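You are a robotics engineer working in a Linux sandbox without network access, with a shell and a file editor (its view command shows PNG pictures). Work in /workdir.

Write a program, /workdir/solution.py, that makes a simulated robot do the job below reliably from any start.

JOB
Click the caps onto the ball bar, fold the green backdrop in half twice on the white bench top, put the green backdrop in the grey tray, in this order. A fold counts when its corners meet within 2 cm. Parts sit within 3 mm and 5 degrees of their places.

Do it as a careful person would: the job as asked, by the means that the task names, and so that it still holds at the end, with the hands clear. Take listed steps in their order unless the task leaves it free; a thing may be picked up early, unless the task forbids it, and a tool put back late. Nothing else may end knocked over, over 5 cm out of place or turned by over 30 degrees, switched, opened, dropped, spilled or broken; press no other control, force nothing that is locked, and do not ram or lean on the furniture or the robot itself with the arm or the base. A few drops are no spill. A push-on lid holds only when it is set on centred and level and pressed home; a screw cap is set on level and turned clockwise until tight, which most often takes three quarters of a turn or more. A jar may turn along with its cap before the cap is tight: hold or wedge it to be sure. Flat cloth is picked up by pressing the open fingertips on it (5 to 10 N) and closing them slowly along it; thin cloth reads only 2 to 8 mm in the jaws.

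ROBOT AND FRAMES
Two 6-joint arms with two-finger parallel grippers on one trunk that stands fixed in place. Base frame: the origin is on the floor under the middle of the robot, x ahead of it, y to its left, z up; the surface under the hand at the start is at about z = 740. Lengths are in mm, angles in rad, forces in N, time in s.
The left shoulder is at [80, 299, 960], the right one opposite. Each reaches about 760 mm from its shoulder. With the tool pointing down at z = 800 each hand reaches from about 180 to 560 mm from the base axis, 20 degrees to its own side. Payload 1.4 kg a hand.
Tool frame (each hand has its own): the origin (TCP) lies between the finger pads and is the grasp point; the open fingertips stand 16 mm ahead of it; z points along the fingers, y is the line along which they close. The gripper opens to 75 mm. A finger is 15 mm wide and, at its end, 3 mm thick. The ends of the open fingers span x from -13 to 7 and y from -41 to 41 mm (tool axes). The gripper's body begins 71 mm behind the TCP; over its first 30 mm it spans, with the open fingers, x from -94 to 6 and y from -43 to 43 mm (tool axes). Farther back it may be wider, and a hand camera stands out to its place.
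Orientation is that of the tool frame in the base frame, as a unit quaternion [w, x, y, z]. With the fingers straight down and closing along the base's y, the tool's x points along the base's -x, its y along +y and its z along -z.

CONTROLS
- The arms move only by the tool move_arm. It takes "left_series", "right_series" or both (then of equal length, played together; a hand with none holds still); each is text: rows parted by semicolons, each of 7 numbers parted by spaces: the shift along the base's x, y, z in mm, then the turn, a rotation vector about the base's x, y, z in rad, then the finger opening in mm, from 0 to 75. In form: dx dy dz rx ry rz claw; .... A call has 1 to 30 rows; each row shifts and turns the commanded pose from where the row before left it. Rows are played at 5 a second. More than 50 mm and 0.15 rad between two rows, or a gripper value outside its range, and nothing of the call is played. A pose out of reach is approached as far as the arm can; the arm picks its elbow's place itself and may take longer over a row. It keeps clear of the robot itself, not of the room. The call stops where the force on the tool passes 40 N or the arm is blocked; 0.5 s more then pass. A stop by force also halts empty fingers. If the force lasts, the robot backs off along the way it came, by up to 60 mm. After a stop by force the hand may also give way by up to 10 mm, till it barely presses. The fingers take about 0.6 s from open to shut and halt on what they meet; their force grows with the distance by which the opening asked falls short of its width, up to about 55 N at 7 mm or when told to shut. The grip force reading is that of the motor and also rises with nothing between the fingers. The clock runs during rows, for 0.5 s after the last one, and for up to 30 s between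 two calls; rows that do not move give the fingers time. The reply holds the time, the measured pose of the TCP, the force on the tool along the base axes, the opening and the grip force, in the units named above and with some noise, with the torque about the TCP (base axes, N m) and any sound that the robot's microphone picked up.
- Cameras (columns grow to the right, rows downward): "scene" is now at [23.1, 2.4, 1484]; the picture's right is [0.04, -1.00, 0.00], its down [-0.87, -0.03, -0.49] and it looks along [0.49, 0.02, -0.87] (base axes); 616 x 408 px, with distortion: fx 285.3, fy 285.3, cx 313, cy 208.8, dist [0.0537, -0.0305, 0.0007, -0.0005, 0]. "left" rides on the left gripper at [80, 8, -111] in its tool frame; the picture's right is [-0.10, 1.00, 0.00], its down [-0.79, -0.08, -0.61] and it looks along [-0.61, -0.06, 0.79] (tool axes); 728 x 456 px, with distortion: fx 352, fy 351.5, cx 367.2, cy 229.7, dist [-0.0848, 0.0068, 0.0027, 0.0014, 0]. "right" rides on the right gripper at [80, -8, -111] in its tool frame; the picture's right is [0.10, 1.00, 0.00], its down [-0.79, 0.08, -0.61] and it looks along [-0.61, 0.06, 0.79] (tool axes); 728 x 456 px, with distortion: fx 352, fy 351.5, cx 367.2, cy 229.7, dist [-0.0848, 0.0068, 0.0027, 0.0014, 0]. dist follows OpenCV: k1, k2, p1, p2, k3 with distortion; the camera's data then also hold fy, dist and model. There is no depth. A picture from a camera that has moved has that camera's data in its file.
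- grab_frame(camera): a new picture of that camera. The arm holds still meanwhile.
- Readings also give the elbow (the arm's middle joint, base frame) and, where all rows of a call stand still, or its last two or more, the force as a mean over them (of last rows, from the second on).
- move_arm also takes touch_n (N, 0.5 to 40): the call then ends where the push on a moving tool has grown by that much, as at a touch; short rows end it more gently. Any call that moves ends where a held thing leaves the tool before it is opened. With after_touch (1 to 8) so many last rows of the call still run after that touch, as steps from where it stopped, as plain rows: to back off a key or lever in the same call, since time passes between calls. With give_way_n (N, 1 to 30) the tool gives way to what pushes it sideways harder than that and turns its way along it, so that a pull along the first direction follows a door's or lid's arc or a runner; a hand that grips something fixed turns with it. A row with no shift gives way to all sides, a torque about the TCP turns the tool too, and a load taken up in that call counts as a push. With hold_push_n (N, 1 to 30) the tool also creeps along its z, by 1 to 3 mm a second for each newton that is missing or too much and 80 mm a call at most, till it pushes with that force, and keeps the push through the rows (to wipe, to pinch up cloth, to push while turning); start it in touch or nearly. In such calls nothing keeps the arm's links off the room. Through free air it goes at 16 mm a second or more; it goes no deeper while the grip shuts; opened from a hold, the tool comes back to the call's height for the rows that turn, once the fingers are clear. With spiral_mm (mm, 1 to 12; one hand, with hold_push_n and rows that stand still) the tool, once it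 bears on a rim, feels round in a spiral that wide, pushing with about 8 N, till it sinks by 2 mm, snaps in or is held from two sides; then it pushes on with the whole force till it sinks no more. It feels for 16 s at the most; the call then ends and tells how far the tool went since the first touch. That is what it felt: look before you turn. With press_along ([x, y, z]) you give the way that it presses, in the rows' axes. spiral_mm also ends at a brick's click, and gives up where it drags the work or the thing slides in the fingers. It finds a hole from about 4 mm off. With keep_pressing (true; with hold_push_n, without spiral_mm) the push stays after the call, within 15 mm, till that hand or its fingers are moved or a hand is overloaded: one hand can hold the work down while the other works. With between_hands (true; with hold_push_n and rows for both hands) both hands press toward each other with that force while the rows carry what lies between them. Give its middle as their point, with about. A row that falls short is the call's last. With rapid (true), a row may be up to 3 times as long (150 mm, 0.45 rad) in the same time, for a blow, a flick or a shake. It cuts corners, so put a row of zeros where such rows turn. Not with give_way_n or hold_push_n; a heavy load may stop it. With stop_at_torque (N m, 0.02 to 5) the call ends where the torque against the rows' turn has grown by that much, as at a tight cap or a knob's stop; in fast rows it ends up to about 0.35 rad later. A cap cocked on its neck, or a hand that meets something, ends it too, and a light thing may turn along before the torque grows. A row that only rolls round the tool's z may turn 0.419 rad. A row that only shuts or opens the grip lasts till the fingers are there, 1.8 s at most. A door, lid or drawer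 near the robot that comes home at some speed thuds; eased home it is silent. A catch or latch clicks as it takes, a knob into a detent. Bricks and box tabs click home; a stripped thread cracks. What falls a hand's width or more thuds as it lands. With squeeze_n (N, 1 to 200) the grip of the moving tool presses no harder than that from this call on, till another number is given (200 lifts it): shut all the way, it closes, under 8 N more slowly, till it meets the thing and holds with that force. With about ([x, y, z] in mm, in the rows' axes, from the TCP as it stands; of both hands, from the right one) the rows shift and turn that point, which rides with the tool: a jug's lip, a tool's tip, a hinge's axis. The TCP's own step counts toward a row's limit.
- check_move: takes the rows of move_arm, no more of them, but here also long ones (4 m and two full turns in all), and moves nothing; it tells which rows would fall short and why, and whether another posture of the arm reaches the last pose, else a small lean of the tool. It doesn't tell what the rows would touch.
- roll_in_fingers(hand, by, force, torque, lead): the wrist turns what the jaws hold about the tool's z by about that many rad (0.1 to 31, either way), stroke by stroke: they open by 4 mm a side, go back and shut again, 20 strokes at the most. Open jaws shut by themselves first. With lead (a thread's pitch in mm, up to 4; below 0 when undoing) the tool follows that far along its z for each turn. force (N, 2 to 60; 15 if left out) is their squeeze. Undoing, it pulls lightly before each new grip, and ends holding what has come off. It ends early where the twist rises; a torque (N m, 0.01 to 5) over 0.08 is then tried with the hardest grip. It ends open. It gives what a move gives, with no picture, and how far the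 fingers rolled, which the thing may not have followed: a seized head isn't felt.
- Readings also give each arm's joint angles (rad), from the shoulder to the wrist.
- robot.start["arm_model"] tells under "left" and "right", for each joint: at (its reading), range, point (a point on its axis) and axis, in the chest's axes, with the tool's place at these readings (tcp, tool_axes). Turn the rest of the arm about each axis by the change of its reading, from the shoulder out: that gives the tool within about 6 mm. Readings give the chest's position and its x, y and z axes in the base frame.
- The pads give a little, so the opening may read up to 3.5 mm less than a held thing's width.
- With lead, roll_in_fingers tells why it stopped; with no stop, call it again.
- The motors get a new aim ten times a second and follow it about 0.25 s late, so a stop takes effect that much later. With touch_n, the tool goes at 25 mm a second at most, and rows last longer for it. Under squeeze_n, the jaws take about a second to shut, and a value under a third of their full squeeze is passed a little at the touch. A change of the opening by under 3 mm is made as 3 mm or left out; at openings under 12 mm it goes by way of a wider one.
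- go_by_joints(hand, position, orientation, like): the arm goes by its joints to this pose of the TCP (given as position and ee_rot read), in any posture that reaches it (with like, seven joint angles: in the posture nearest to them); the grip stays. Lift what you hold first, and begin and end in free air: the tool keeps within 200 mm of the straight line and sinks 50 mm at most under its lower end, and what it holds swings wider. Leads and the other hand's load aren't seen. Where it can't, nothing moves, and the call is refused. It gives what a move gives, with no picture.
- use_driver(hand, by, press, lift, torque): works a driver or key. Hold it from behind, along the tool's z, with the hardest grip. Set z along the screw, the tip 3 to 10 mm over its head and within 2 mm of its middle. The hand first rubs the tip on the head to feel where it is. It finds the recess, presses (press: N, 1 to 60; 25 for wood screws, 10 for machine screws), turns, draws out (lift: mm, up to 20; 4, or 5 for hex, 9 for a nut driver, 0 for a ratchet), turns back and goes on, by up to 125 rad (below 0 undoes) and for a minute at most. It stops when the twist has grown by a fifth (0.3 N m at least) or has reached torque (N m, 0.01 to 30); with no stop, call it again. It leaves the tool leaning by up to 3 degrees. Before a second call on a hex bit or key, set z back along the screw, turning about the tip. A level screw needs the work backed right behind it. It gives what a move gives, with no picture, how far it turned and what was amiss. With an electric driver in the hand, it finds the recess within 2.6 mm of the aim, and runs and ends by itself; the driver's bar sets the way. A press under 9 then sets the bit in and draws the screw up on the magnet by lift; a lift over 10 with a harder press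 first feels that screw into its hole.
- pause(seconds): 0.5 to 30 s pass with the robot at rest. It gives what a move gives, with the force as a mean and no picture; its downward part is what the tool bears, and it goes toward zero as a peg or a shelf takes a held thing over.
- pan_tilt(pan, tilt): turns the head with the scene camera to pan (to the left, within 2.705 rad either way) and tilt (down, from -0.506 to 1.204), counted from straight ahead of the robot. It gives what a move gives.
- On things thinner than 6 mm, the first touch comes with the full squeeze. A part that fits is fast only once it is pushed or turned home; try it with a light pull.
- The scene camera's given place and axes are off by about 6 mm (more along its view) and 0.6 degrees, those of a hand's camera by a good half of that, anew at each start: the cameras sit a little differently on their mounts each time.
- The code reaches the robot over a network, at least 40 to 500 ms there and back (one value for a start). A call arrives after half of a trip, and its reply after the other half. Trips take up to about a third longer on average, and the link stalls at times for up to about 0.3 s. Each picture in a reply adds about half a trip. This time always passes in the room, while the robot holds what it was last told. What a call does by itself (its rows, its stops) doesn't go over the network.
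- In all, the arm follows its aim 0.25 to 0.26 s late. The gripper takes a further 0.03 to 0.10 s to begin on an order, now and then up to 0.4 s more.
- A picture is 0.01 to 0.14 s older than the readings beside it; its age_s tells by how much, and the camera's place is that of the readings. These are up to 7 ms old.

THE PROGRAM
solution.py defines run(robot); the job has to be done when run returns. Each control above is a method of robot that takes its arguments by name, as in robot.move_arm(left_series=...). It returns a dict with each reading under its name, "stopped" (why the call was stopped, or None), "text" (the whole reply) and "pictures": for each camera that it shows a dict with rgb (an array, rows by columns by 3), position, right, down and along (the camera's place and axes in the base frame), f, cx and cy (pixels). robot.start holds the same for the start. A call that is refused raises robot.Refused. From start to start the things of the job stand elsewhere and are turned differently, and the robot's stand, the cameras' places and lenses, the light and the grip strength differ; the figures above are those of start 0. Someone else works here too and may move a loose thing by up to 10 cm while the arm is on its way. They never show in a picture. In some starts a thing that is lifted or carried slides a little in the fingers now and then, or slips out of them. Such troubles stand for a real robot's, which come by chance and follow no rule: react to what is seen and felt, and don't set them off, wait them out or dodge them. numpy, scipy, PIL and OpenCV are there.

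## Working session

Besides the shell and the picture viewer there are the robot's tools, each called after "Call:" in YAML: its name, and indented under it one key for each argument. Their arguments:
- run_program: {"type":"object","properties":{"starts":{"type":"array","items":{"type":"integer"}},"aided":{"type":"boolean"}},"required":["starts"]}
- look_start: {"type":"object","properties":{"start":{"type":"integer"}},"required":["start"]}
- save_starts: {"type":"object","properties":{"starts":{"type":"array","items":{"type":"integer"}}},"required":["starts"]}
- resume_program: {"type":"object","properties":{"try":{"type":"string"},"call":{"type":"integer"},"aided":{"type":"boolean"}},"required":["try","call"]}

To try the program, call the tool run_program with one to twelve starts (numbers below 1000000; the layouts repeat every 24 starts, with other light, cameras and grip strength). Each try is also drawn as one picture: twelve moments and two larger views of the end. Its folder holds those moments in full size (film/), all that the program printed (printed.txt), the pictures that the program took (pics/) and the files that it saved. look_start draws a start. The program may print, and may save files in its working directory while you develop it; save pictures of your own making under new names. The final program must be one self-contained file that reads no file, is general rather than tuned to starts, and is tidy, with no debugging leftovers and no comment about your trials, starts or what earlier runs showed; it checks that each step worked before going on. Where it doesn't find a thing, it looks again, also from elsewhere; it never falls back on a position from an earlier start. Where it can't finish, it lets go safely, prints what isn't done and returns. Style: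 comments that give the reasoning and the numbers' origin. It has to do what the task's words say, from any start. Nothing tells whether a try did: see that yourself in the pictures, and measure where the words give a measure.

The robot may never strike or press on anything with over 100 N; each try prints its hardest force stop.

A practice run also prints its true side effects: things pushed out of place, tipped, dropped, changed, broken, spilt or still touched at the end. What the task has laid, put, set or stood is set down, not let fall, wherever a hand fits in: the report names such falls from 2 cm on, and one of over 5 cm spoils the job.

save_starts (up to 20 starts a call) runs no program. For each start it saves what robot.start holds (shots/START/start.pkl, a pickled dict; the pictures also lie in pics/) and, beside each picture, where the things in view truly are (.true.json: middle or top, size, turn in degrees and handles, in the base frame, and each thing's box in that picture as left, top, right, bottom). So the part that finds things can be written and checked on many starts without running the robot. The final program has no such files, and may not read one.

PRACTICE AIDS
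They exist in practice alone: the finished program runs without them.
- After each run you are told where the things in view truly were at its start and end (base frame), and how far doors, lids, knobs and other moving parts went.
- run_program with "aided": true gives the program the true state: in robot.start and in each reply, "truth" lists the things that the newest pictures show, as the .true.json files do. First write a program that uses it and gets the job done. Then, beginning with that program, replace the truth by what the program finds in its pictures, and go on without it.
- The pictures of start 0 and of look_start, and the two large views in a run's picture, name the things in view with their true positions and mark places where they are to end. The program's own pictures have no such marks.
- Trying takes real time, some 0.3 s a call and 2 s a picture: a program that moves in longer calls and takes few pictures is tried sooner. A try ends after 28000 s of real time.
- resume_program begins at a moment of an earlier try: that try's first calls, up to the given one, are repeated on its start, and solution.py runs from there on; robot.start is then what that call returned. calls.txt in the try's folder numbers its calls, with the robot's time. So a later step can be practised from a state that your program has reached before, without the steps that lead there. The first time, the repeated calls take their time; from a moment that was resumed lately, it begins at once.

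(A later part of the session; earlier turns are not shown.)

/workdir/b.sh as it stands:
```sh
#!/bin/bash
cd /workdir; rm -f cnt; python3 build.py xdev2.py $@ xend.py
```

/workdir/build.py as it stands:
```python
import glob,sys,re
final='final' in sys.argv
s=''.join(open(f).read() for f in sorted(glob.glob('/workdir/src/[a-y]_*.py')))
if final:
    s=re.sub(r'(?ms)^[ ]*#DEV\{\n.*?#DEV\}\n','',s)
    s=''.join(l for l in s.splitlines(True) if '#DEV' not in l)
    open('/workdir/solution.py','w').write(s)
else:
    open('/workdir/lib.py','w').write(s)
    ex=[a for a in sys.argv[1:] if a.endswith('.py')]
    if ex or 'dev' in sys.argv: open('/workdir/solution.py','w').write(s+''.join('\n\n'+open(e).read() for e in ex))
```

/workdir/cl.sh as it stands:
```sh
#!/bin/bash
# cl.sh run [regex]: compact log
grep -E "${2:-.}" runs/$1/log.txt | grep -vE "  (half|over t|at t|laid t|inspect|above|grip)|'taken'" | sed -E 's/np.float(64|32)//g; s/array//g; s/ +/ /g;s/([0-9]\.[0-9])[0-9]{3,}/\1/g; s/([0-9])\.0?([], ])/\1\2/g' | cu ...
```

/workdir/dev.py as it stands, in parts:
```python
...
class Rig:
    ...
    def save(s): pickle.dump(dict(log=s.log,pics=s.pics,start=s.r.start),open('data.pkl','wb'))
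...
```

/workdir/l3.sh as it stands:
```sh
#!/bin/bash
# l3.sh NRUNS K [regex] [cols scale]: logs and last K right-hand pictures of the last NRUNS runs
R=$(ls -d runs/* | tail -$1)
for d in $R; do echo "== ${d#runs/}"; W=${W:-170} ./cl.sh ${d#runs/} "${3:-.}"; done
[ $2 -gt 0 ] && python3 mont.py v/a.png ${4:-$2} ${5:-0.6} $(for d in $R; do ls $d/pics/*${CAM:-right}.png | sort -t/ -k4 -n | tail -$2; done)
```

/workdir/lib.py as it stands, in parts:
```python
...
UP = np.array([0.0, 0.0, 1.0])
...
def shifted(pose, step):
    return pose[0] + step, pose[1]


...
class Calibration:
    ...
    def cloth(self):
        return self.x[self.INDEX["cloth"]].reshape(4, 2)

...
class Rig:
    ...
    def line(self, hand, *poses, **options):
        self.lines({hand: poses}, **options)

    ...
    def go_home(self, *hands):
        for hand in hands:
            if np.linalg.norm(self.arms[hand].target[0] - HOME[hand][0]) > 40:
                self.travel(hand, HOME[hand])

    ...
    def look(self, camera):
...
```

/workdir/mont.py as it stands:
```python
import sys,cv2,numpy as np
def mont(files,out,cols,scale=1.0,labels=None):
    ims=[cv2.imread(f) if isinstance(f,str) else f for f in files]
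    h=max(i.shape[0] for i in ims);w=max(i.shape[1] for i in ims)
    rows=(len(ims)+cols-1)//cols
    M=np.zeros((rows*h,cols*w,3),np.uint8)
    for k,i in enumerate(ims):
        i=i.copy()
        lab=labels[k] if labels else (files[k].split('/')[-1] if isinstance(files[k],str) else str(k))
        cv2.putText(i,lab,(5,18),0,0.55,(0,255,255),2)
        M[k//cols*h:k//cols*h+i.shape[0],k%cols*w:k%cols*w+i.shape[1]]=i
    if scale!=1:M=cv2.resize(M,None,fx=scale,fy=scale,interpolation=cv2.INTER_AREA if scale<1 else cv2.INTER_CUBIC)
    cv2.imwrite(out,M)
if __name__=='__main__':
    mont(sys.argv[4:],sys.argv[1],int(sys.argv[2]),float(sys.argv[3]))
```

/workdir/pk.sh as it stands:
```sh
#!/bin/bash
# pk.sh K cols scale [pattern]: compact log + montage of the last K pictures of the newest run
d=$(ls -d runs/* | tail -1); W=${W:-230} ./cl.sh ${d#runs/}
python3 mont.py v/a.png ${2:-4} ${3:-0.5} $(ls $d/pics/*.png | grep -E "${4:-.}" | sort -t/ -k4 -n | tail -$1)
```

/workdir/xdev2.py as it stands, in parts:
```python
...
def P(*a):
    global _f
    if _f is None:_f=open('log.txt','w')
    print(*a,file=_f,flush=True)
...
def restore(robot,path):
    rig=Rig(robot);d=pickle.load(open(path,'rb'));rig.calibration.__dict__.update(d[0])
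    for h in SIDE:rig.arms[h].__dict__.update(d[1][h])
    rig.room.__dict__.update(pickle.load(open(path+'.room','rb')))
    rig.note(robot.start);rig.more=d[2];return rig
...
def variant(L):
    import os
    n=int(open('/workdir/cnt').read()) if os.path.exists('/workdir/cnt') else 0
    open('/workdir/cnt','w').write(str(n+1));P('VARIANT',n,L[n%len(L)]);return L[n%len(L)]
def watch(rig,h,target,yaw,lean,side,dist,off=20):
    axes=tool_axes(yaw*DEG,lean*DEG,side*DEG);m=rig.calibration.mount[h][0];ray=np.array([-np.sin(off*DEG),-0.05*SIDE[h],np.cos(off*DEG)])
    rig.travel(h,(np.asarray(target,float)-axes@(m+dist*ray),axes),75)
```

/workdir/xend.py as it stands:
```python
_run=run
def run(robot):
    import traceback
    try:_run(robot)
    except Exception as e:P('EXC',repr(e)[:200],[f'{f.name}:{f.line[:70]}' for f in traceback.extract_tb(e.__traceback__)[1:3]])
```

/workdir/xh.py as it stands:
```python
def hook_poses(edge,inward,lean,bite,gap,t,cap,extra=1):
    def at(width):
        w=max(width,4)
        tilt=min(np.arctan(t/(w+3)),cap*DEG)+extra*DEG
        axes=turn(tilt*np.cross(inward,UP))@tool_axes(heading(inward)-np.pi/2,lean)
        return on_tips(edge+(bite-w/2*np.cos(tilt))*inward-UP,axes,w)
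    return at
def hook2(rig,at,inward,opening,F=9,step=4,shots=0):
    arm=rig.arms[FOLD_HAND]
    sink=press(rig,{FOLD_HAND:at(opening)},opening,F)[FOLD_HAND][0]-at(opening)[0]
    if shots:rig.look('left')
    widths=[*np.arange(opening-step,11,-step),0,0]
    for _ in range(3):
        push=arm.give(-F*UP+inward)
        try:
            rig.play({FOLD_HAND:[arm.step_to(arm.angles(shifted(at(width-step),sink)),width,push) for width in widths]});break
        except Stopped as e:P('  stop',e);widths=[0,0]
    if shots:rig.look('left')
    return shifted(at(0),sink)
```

```bash
cd /workdir && ./l3.sh 4 0 "VAR|^(hooked|turn|down|end)|stop|EXC"; ./l3.sh 8 0 "press" | grep -A1 == | grep press
```

```text
== 146_start0
VARIANT 0 {'bite': 39, 'turn': 174}
hooked w3.1 [[512, 214], [488, -165]] [0, -3, 2] [8, 7, 15] top 784.0
turn x-1 y-265 rot4 [[499, 114], [490, -187]] [1, -4, 2] [8, 10, 14] top 927.0
down [503, 118, 741] [[-16, -75, 12], [-6, -53, 21], [0, -5, 2]] MAX 77 top 777.0
end [511, 105, 741] [[2, -12, 8], [-8, 2, 7], [1, -4, 2]] MAX 17 top 779.0
== 147_start0
VARIANT 1 {'bite': 46, 'turn': 169}
hooked w3.7 [[511, 206], [480, -158]] [0, -7, 2] [7, 1, 8] top 784.0
turn x3 y-259 rot2 [[503, 114], [490, -175]] [1, -7, 2] [0, 1, 4] top 926.0
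down [503, 116, 741] [[-12, -72, 8], [-17, -75, 12], [1, -7, 3]] MAX 77 top 774.0
end [512, 99, 741] [[-3, -15, 9], [-3, 4, 5], [0, -8, 3]] MAX 19 top 776.0
== 148_start0
VARIANT 2 {'bite': 35, 'turn': 178}
hooked w3.1 [[511, 212], [491, -165]] [0, -3, 2] [4, -1, 0] top 786.0
turn x13 y-261 rot-1 [[506, 100], [463, -200]] [-1, -3, 2] [32, 12, 26] top 935.0
down [507, 98, 741] [[-35, -72, 16], [-9, -50, 18], [0, -3, 2]] MAX 81 top 779.0
end [513, 120, 741] [[-36, -37, 19], [-3, 0, 13], [-1, -3, 2]] MAX 55 top 773.0
== 149_start0
VARIANT 3 {'bite': 29, 'turn': 184}
hooked w3.7 [[512, 217], [491, -166]] [0, -3, 2] [10, 5, 36] top 778.0
turn x-19 y-263 rot5 [[513, 103], [460, -199]] [0, -3, 2] [34, 5, 34] top 934.0
down [510, 109, 741] [[-21, -79, 11], [-4, -54, 33], [1, -3, 2]] MAX 82 top 774.0
end [519, 101, 741] [[9, -9, 6], [2, 2, 6], [1, -4, 2]] MAX 14 top 768.0
 press right [-2.2 -0.2 0.8] [-0.2 0.2 0.1] 16.2
 press right [-2.2 -1.2 0.9] [-0.4 0.2 0.1] 17.9
 press right [-1.4 -0 0.9] [-0.3 0.1 0.3] 14.6
 press right [-2.7 0.6 1 ] [-0.3 0.4 0.3] 14.9
 press right [-0.9 -1.1 1.1] [-0.4 0.3 -0.1] 19.0
 press right [-1.7 -0.1 0.6] [-0.3 0.3 0.2] 17.7
 press right [-1.7 -2.2 0.5] [-0.4 0.4 -0.3] 18.8
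 press right [-1.8 -0.1 0.8] [-0.3 0.2 0 ] 17.7
```

```bash
cd /workdir
sed -i 's/^V=.*/V=[dict(inset=50),dict(inset=50,bite=36,turn=177),dict(bite=58,turn=157),dict(inset=50,bite=48,turn=167)]/' x73.py && ./b.sh xh.py x73.py
```

```text
(no output)
```

Call:
resume_program:
  try: "129_start0"
  call: 105
  aided: true

```text
start 0: the program ran to its end; ended at 228 s after 31 calls; force stops 0; side effects: none; picture: runs/150_start0/film.png
truly, at the start (base frame, mm): sphere cap middle [653.0, 451.0, 759.0], turned -31.0 degrees; sphere cap middle [361.0, 394.0, 759.0], turned 169.0 degrees; sphere cap middle [281.0, 362.0, 759.0], turned -144.0 degrees; sphere cap middle [476.0, 379.0, 759.0], turned 149.0 degrees; green backdrop middle [440.0, 44.0, 741.0], its own corners [[278.0, 225.0, 741.0], [296.0, -154.0, 741.0], [604.0, -137.0, 741.0], [582.0, 241.0, 742.0]], 98% lying open; white bench top top [498.0, -295.0, 740.0], turned -90.0 degrees; tray top [412.0, -342.0, 744.0], turned -90.0 degrees; ball bar middle [383.0, 290.0, 771.0], turned -90.0 degrees; grey tray middle [412.0, -342.0, 752.0], turned -90.0 degrees
truly, at the end (base frame, mm): sphere cap middle [653.0, 451.0, 759.0], turned -31.0 degrees; sphere cap middle [361.0, 394.0, 759.0], turned 169.0 degrees; sphere cap middle [281.0, 362.0, 759.0], turned -144.0 degrees; sphere cap middle [476.0, 379.0, 759.0], turned 149.0 degrees; green backdrop middle [463.0, 10.0, 745.0], its own corners [[528.0, 111.0, 741.0], [511.0, 105.0, 754.0], [511.0, 121.0, 746.0], [529.0, 107.0, 743.0]], 26% lying open; ball bar middle [383.0, 290.0, 771.0], turned -90.0 degrees; grey tray middle [412.0, -342.0, 752.0], turned -90.0 degrees
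```

Call:
resume_program:
  try: "129_start0"
  call: 105
  aided: true

```text
start 0: the program ran to its end; ended at 201 s after 14 calls; force stops 0; side effects: bd cloth is still touched; picture: runs/151_start0/film.png
truly, at the start (base frame, mm): sphere cap middle [653.0, 451.0, 759.0], turned -31.0 degrees; sphere cap middle [361.0, 394.0, 759.0], turned 169.0 degrees; sphere cap middle [281.0, 362.0, 759.0], turned -144.0 degrees; sphere cap middle [476.0, 379.0, 759.0], turned 149.0 degrees; green backdrop middle [440.0, 44.0, 741.0], its own corners [[278.0, 225.0, 741.0], [296.0, -154.0, 741.0], [604.0, -137.0, 741.0], [582.0, 241.0, 742.0]], 98% lying open; white bench top top [498.0, -295.0, 740.0], turned -90.0 degrees; tray top [412.0, -342.0, 744.0], turned -90.0 degrees; ball bar middle [383.0, 290.0, 771.0], turned -90.0 degrees; grey tray middle [412.0, -342.0, 752.0], turned -90.0 degrees
truly, at the end (base frame, mm): sphere cap middle [653.0, 451.0, 759.0], turned -31.0 degrees; sphere cap middle [361.0, 394.0, 759.0], turned 169.0 degrees; sphere cap middle [281.0, 362.0, 759.0], turned -144.0 degrees; sphere cap middle [476.0, 379.0, 759.0], turned 149.0 degrees; green backdrop middle [464.0, -65.0, 797.0], its own corners [[512.0, 108.0, 741.0], [510.0, -166.0, 909.0], [535.0, -150.0, 930.0], [514.0, 101.0, 743.0]], 35% lying open; white bench top top [498.0, -295.0, 740.0], turned -90.0 degrees; tray top [412.0, -342.0, 744.0], turned -90.0 degrees; grey tray middle [412.0, -342.0, 752.0], turned -90.0 degrees; ball bar middle [383.0, 290.0, 771.0], turned -90.0 degrees; hexagon post middle [467.0, -546.0, 776.0], turned -90.0 degrees; hexagon post middle [409.0, -546.0, 776.0], turned -90.0 degrees; hexagon post middle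 [351.0, -546.0, 776.0], turned -90.0 degrees
```

Call:
resume_program:
  try: "129_start0"
  call: 105
  aided: true

```text
start 0: the program ran to its end; ended at 230 s after 28 calls; force stops 0; side effects: none; picture: runs/152_start0/film.png
truly, at the start (base frame, mm): sphere cap middle [653.0, 451.0, 759.0], turned -31.0 degrees; sphere cap middle [361.0, 394.0, 759.0], turned 169.0 degrees; sphere cap middle [281.0, 362.0, 759.0], turned -144.0 degrees; sphere cap middle [476.0, 379.0, 759.0], turned 149.0 degrees; green backdrop middle [440.0, 44.0, 741.0], its own corners [[278.0, 225.0, 741.0], [296.0, -154.0, 741.0], [604.0, -137.0, 741.0], [582.0, 241.0, 742.0]], 98% lying open; white bench top top [498.0, -295.0, 740.0], turned -90.0 degrees; tray top [412.0, -342.0, 744.0], turned -90.0 degrees; ball bar middle [383.0, 290.0, 771.0], turned -90.0 degrees; grey tray middle [412.0, -342.0, 752.0], turned -90.0 degrees
truly, at the end (base frame, mm): sphere cap middle [653.0, 451.0, 759.0], turned -31.0 degrees; sphere cap middle [361.0, 394.0, 759.0], turned 169.0 degrees; sphere cap middle [281.0, 362.0, 759.0], turned -144.0 degrees; sphere cap middle [476.0, 379.0, 759.0], turned 149.0 degrees; green backdrop middle [448.0, 19.0, 745.0], its own corners [[530.0, 103.0, 741.0], [527.0, 85.0, 752.0], [528.0, 111.0, 744.0], [529.0, 100.0, 743.0]], 26% lying open; tray top [412.0, -342.0, 744.0], turned -90.0 degrees; ball bar middle [383.0, 290.0, 771.0], turned -90.0 degrees; grey tray middle [412.0, -342.0, 752.0], turned -90.0 degrees
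```

Call:
resume_program:
  try: "129_start0"
  call: 105
  aided: true

```text
start 0: the program ran to its end; ended at 228 s after 30 calls; force stops 0; side effects: none; picture: runs/153_start0/film.png
truly, at the start (base frame, mm): sphere cap middle [653.0, 451.0, 759.0], turned -31.0 degrees; sphere cap middle [361.0, 394.0, 759.0], turned 169.0 degrees; sphere cap middle [281.0, 362.0, 759.0], turned -144.0 degrees; sphere cap middle [476.0, 379.0, 759.0], turned 149.0 degrees; green backdrop middle [440.0, 44.0, 741.0], its own corners [[278.0, 225.0, 741.0], [296.0, -154.0, 741.0], [604.0, -137.0, 741.0], [582.0, 241.0, 742.0]], 98% lying open; white bench top top [498.0, -295.0, 740.0], turned -90.0 degrees; tray top [412.0, -342.0, 744.0], turned -90.0 degrees; ball bar middle [383.0, 290.0, 771.0], turned -90.0 degrees; grey tray middle [412.0, -342.0, 752.0], turned -90.0 degrees
truly, at the end (base frame, mm): sphere cap middle [653.0, 451.0, 759.0], turned -31.0 degrees; sphere cap middle [361.0, 394.0, 759.0], turned 169.0 degrees; sphere cap middle [281.0, 362.0, 759.0], turned -144.0 degrees; sphere cap middle [476.0, 379.0, 759.0], turned 149.0 degrees; green backdrop middle [461.0, 24.0, 745.0], its own corners [[527.0, 123.0, 741.0], [515.0, 118.0, 761.0], [517.0, 125.0, 752.0], [528.0, 118.0, 743.0]], 25% lying open; ball bar middle [383.0, 290.0, 771.0], turned -90.0 degrees; grey tray middle [412.0, -342.0, 752.0], turned -90.0 degrees
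```

```bash
cd /workdir && ./l3.sh 4 0 "VAR|^(hooked|turn|down|laid|end)|stop|EXC"
```

```text
== 150_start0
VARIANT 0 {'inset': 50}
hooked w3.7 [[514, 212], [503, -138]] [0, -4, 2] [0, 1, 7] top 784.0
turn x-21 y-262 rot4 [[520, 114], [503, -159]] [0, -3, 2] [-2, 0, 7] top 928.0
down [518, 119, 741] [[-5, -54, 15], [-8, -56, 22], [1, -3, 2]] MAX 60 top 778.0
laid [518, 119, 741] [[-14, -28, 23], [-19, 8, 8], [1, -3, 2]] MAX 39 top 770.0
end [528, 111, 741] [[-17, -6, 13], [-17, 10, 5], [1, -4, 2]] MAX 23 top 770.0
== 151_start0
VARIANT 1 {'inset': 50, 'bite': 36, 'turn': 177}
hooked w3.4 [[514, 210], [480, -148]] [1, -7, 2] [23, 7, 23] top 786.0
turn x-35 y-256 rot8 [[514, 108], [481, -173]] [2, -7, 2] [24, 12, 21] top 936.0
EXC Stopped('a pose was out of reach') ['run:carry(rig,{h:[on_tips(from_frame(end,[-END_INSET,y,CLOTH_Z+TURN_HEIGHT', 'carry:rig.lines(ways, step)']
== 152_start0
VARIANT 2 {'bite': 58, 'turn': 157}
hooked w4.4 [[513, 215], [476, -144]] [0, -3, 2] [8, 2, 4] top 791.0
turn x-10 y-260 rot2 [[518, 124], [492, -161]] [0, -3, 2] [1, -2, 5] top 919.0
down [519, 122, 741] [[-16, -75, 6], [-17, -81, 10], [0, -3, 2]] MAX 83 top 779.0
laid [519, 122, 741] [[-4, -21, 17], [-3, 8, 3], [0, -3, 2]] MAX 32 top 775.0
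end [530, 103, 741] [[-3, -18, 11], [-2, 8, 3], [-1, -3, 2]] MAX 27 top 774.0
== 153_start0
VARIANT 3 {'inset': 50, 'bite': 48, 'turn': 167}
hooked w3.1 [[514, 212], [502, -131]] [0, -4, 2] [0, -1, 6] top 787.0
turn x-25 y-265 rot5 [[519, 124], [503, -153]] [0, -4, 2] [-1, 0, 6] top 926.0
down [513, 125, 741] [[-2, -60, 12], [-3, -63, 19], [1, -5, 2]] MAX 65 top 780.0
laid [513, 125, 741] [[-9, -20, 23], [-10, -1, 13], [1, -5, 2]] MAX 31 top 772.0
end [527, 123, 741] [[-12, -5, 20], [-10, 2, 11], [1, -5, 2]] MAX 23 top 772.0
```

```bash
cd /workdir && python3 mont.py v/a.png 3 0.62 $(for r in 143 152 145; do ls runs/${r}_start0/pics/*right.png | sort -t/ -k4 -n | tail -4 | head -2; done | awk 'NR%2==1{a=a" "$0} NR%2==0{b=b" "$0} END{print a,b}')
```

```text
(no output)
```

View /workdir/v/a.png

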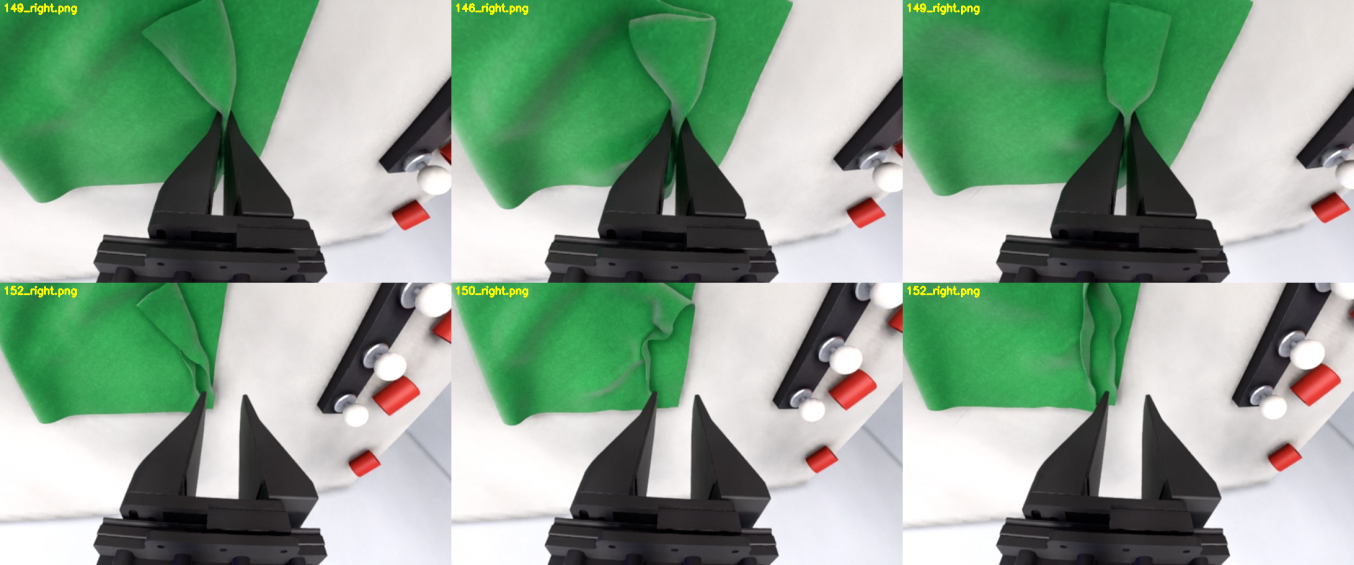

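```bash
cd /workdir && cat > x74.py <<'E'
def run(robot):
    rig=restore(robot,variant(['/workdir/runs/129_start0/state1.pkl']));rig.room.frame=rig.room.frame
    for h,a in rig.arms.items():a.goal=a.q;a.adrift=True
    rig.line('right',shifted(rig.arms['right'].pose,60*UP)) if 0 else None
    rig.go_home('right')
    rig.look('scene');C=cloth(rig);P(C)
    t=C[0]+[-10,-95,0]
    watch(rig,'right',t,150,-5,0,260,25);rig.look('right')
    rig.go_home('right')
    watch(rig,'left',t+[-30,50,0],-90,35,0,230,25);rig.look('left')
E
./b.sh x74.py; tail -2 runs/152_start0/calls.txt | cut -c1-100
```

```text
132 229.7 s move_arm
133 229.7 s grab_frame
```

Call:
resume_program:
  try: "152_start0"
  call: 133
  aided: true

```text
start 0: the program ran to its end; ended at 250 s after 13 calls; force stops 0; side effects: none; picture: runs/154_start0/film.png
truly, at the start (base frame, mm): sphere cap middle [653.0, 451.0, 759.0], turned -31.0 degrees; sphere cap middle [361.0, 394.0, 759.0], turned 169.0 degrees; sphere cap middle [281.0, 362.0, 759.0], turned -144.0 degrees; sphere cap middle [476.0, 379.0, 759.0], turned 149.0 degrees; green backdrop middle [440.0, 44.0, 741.0], its own corners [[278.0, 225.0, 741.0], [296.0, -154.0, 741.0], [604.0, -137.0, 741.0], [582.0, 241.0, 742.0]], 98% lying open; white bench top top [498.0, -295.0, 740.0], turned -90.0 degrees; tray top [412.0, -342.0, 744.0], turned -90.0 degrees; ball bar middle [383.0, 290.0, 771.0], turned -90.0 degrees; grey tray middle [412.0, -342.0, 752.0], turned -90.0 degrees
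truly, at the end (base frame, mm): sphere cap middle [361.0, 394.0, 759.0], turned 169.0 degrees; sphere cap middle [281.0, 362.0, 759.0], turned -144.0 degrees; sphere cap middle [476.0, 379.0, 759.0], turned 149.0 degrees; green backdrop middle [448.0, 19.0, 745.0], its own corners [[530.0, 103.0, 741.0], [527.0, 85.0, 752.0], [528.0, 111.0, 744.0], [529.0, 100.0, 743.0]], 26% lying open; white bench top top [498.0, -295.0, 740.0], turned -90.0 degrees; tray top [412.0, -342.0, 744.0], turned -90.0 degrees; ball bar middle [383.0, 290.0, 771.0], turned -90.0 degrees; grey tray middle [412.0, -342.0, 752.0], turned -90.0 degrees
```

```bash
cd /workdir && ./pk.sh 2 2 1.0 "left|right"
```

```text
VARIANT 0 /workdir/runs/129_start0/state1.pkl
[[530 103 741]
 [527 85 752]
 [528 111 744]
 [529 100 743]]
```

View /workdir/v/a.png

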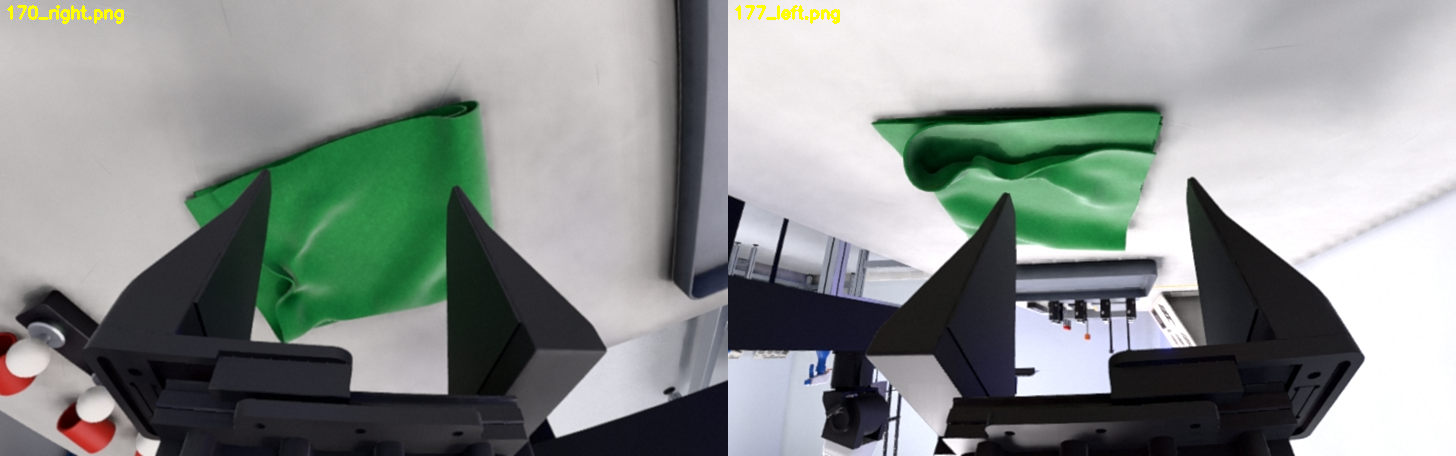

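```bash
cd /workdir && python3 -c "
from PIL import Image
a=Image.open('runs/154_start0/pics/170_right.png')
a.crop((370,80,500,160)).resize((780,480),Image.BICUBIC).point(lambda v:min(255,int(255*(v/255)**0.6))).save('v/a.png')"
```

```text
(no output)
```

View /workdir/v/a.png

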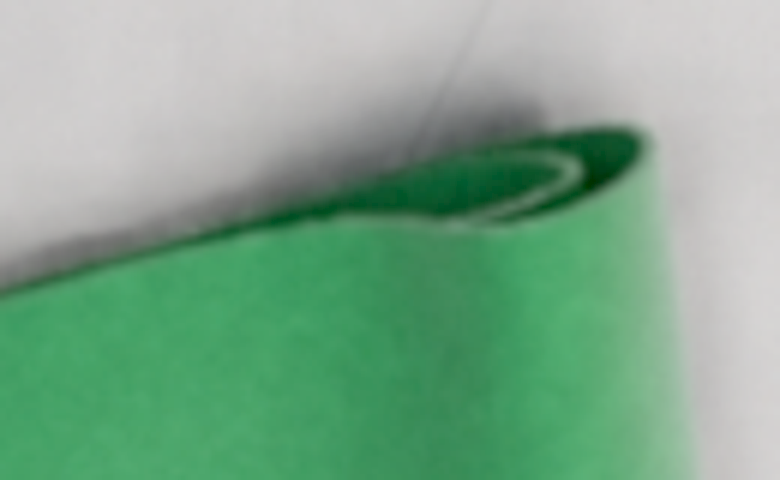

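```bash
cd /workdir
cat t44.py; grep "plan" runs/129_start0/log.txt; sed -n 1,200p src/b_vision.py | grep -n "^def \|^class " | tr '\n' ' '; grep -n "def fit_outline" -B22 -A40 src/b_vision.py
```

```text
from lib import *
import lib,json,glob,time
np.set_printoptions(precision=0,suppress=True,linewidth=190)
out=[];lib.P=lambda *a:out.extend(a)
class R:pass
for s in range(24):
    th={}
    for f in glob.glob(f'shots/{s}/pics/*.true.json'):
        for t in json.load(open(f))['things']:th.setdefault(t['name'],t)
    C=raised(np.array(th['green backdrop']['own_corners']));b=np.r_[th['ball bar']['centre'][:2],0.]
    rig=R();rig.calibration=Calibration();rig.calibration.set_landmark('bar',b,1);rig.room=Room(rig.calibration);rig.room.frame=b;rig.room.capped={0,1,2,3}
    t=th.get('grey tray');rig.room.tray=np.r_[t['centre'][:2],(t['yaw']+90)*DEG] if t else b+[20,-635,0]
    out.clear();t=time.time();place,tilts=plan_pinch(rig,C);t1=time.time()-t
    plan_strip(rig,C if place is None else place,350,tilts)
    print(s,b[:2],*[o for o in out if not isinstance(o,str)],np.array(list(tilts.values()))/DEG,round(t1,1),round(time.time()-t,1))
  pinch plan [437.5  43.2   2.8] [437.5  43.2   2.8] [10.   9.   7.9] [10.   9.   7.9]
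  strip plan [354.   28.1   0. ] [10. 10. 10. 10.] 300
25:def gripper_parts(opening): 37:def grown(mask, pixels): 42:class View: 150:def robust_step(misfit, x, prior, step, scale, noise=1.5): 164:def nudged(pose, x): 172:def nominal_mount(hand): 180:def fit_mount(view): 423-
424-
425-def find_corner(view, corners, k, doubt, span=70.0):
426-    """Where corner k of the flat cloth shows, from the last `span` mm of its two sides; None if it does not."""
427-    corners = raised(corners)
428-    corner, ways = corners[k], [unit(corners[(k + d) % 4] - corners[k]) for d in (1, -1)]
429-    pixel_size = np.linalg.norm(corner - view.pose[0]) / view.focal[0]
430-    for reach in (np.clip(doubt / pixel_size, 3, 40), 3):
431-        lines = []
432-        for way, other in (ways, ways[::-1]):
433-            points = corner + np.linspace(max(6, 2.5 * pixel_size), span, 20)[:, None] * way
434-            found, good = find_border(view, points, unit(other - (other @ way) * way), reach)
435-            if good.sum() < 9 or not good[:8].any():
436-                return None
437-            middle, along, share = fit_line(found, 0.4 + 0.5 * pixel_size)
438-            if (share < 0.7 and reach == 3) or abs(along @ way[:2]) < 0.95:
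439-                return None
440-            lines.append((middle, along * np.sign(along @ way[:2])))
441-        corner, ways = raised(crossing(*lines)), [raised(along, 0) for _, along in lines]
442-    return corner
443-
444-
445:def fit_outline(view, corners, doubt, z=CLOTH_Z + 2):
446-    """Moves each side of an outline to the cloth's border within `doubt` mm of it.
447-
448-    Gives the new corners and the set of the sides that were seen.
449-    """
450-    for reach in (doubt, 8):
451-        lines, seen = [], set()
452-        for k in range(4):
453-            start, end = raised(corners[[k, (k + 1) % 4]], z)
454-            way = unit(end - start)
455-            pixel_size = np.linalg.norm((start + end) / 2 - view.pose[0]) / view.focal[0]
456-            points = np.linspace(start + 8 * way, end - 8 * way, int(np.linalg.norm(end - start) / 4))
457-            found, good = find_border(view, points, np.cross(UP, way), max(reach / pixel_size, 3))
458-            lines.append((start[:2], way[:2]))
459-            if good.sum() >= 14:
460-                middle, along, share = fit_line(found, 2 + 0.5 * pixel_size)
461-                if share > 0.6 and abs(along @ way[:2]) > 0.94:
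462-                    lines[k] = middle, along
463-                    seen.add(k)
464-        corners = raised([crossing(lines[k - 1], lines[k]) for k in range(4)])
465-    return corners, seen
466-
467-
468-def lies_at(view, corners, margin=10):
469-    """Whether, as far as a view shows, there is cloth just inside each side of an outline and none just outside."""
470-    for k in range(4):
471-        start, end = corners[[k, (k + 1) % 4]]
472-        points, inward = np.linspace(start, end, 24)[2:-2], margin * np.cross(UP, unit(end - start))
473-        for sign in (1, -1):
474-            spots = points + sign * inward
475-            shown = view.sees(spots) & (view.sample(view.field["dark"], view.pixels(spots), 0) < -0.25)
476-            if np.sum(shown & (view.sample(view.green, view.pixels(spots), False) != (sign > 0))) > max(3, 0.4 * shown.sum()):
477-                return False
478-    return True
479-
480-
481-def tray_body(tray):
482-    """The tray's outer shape; its corners are rounded."""
483-    return from_frame(tray, np.vstack([grid((-a, a), (-b, b), (BENCH_Z, TRAY_RIM)) for a, b in TRAY_HALF - 7 * np.eye(2)]))
484-
485-
```

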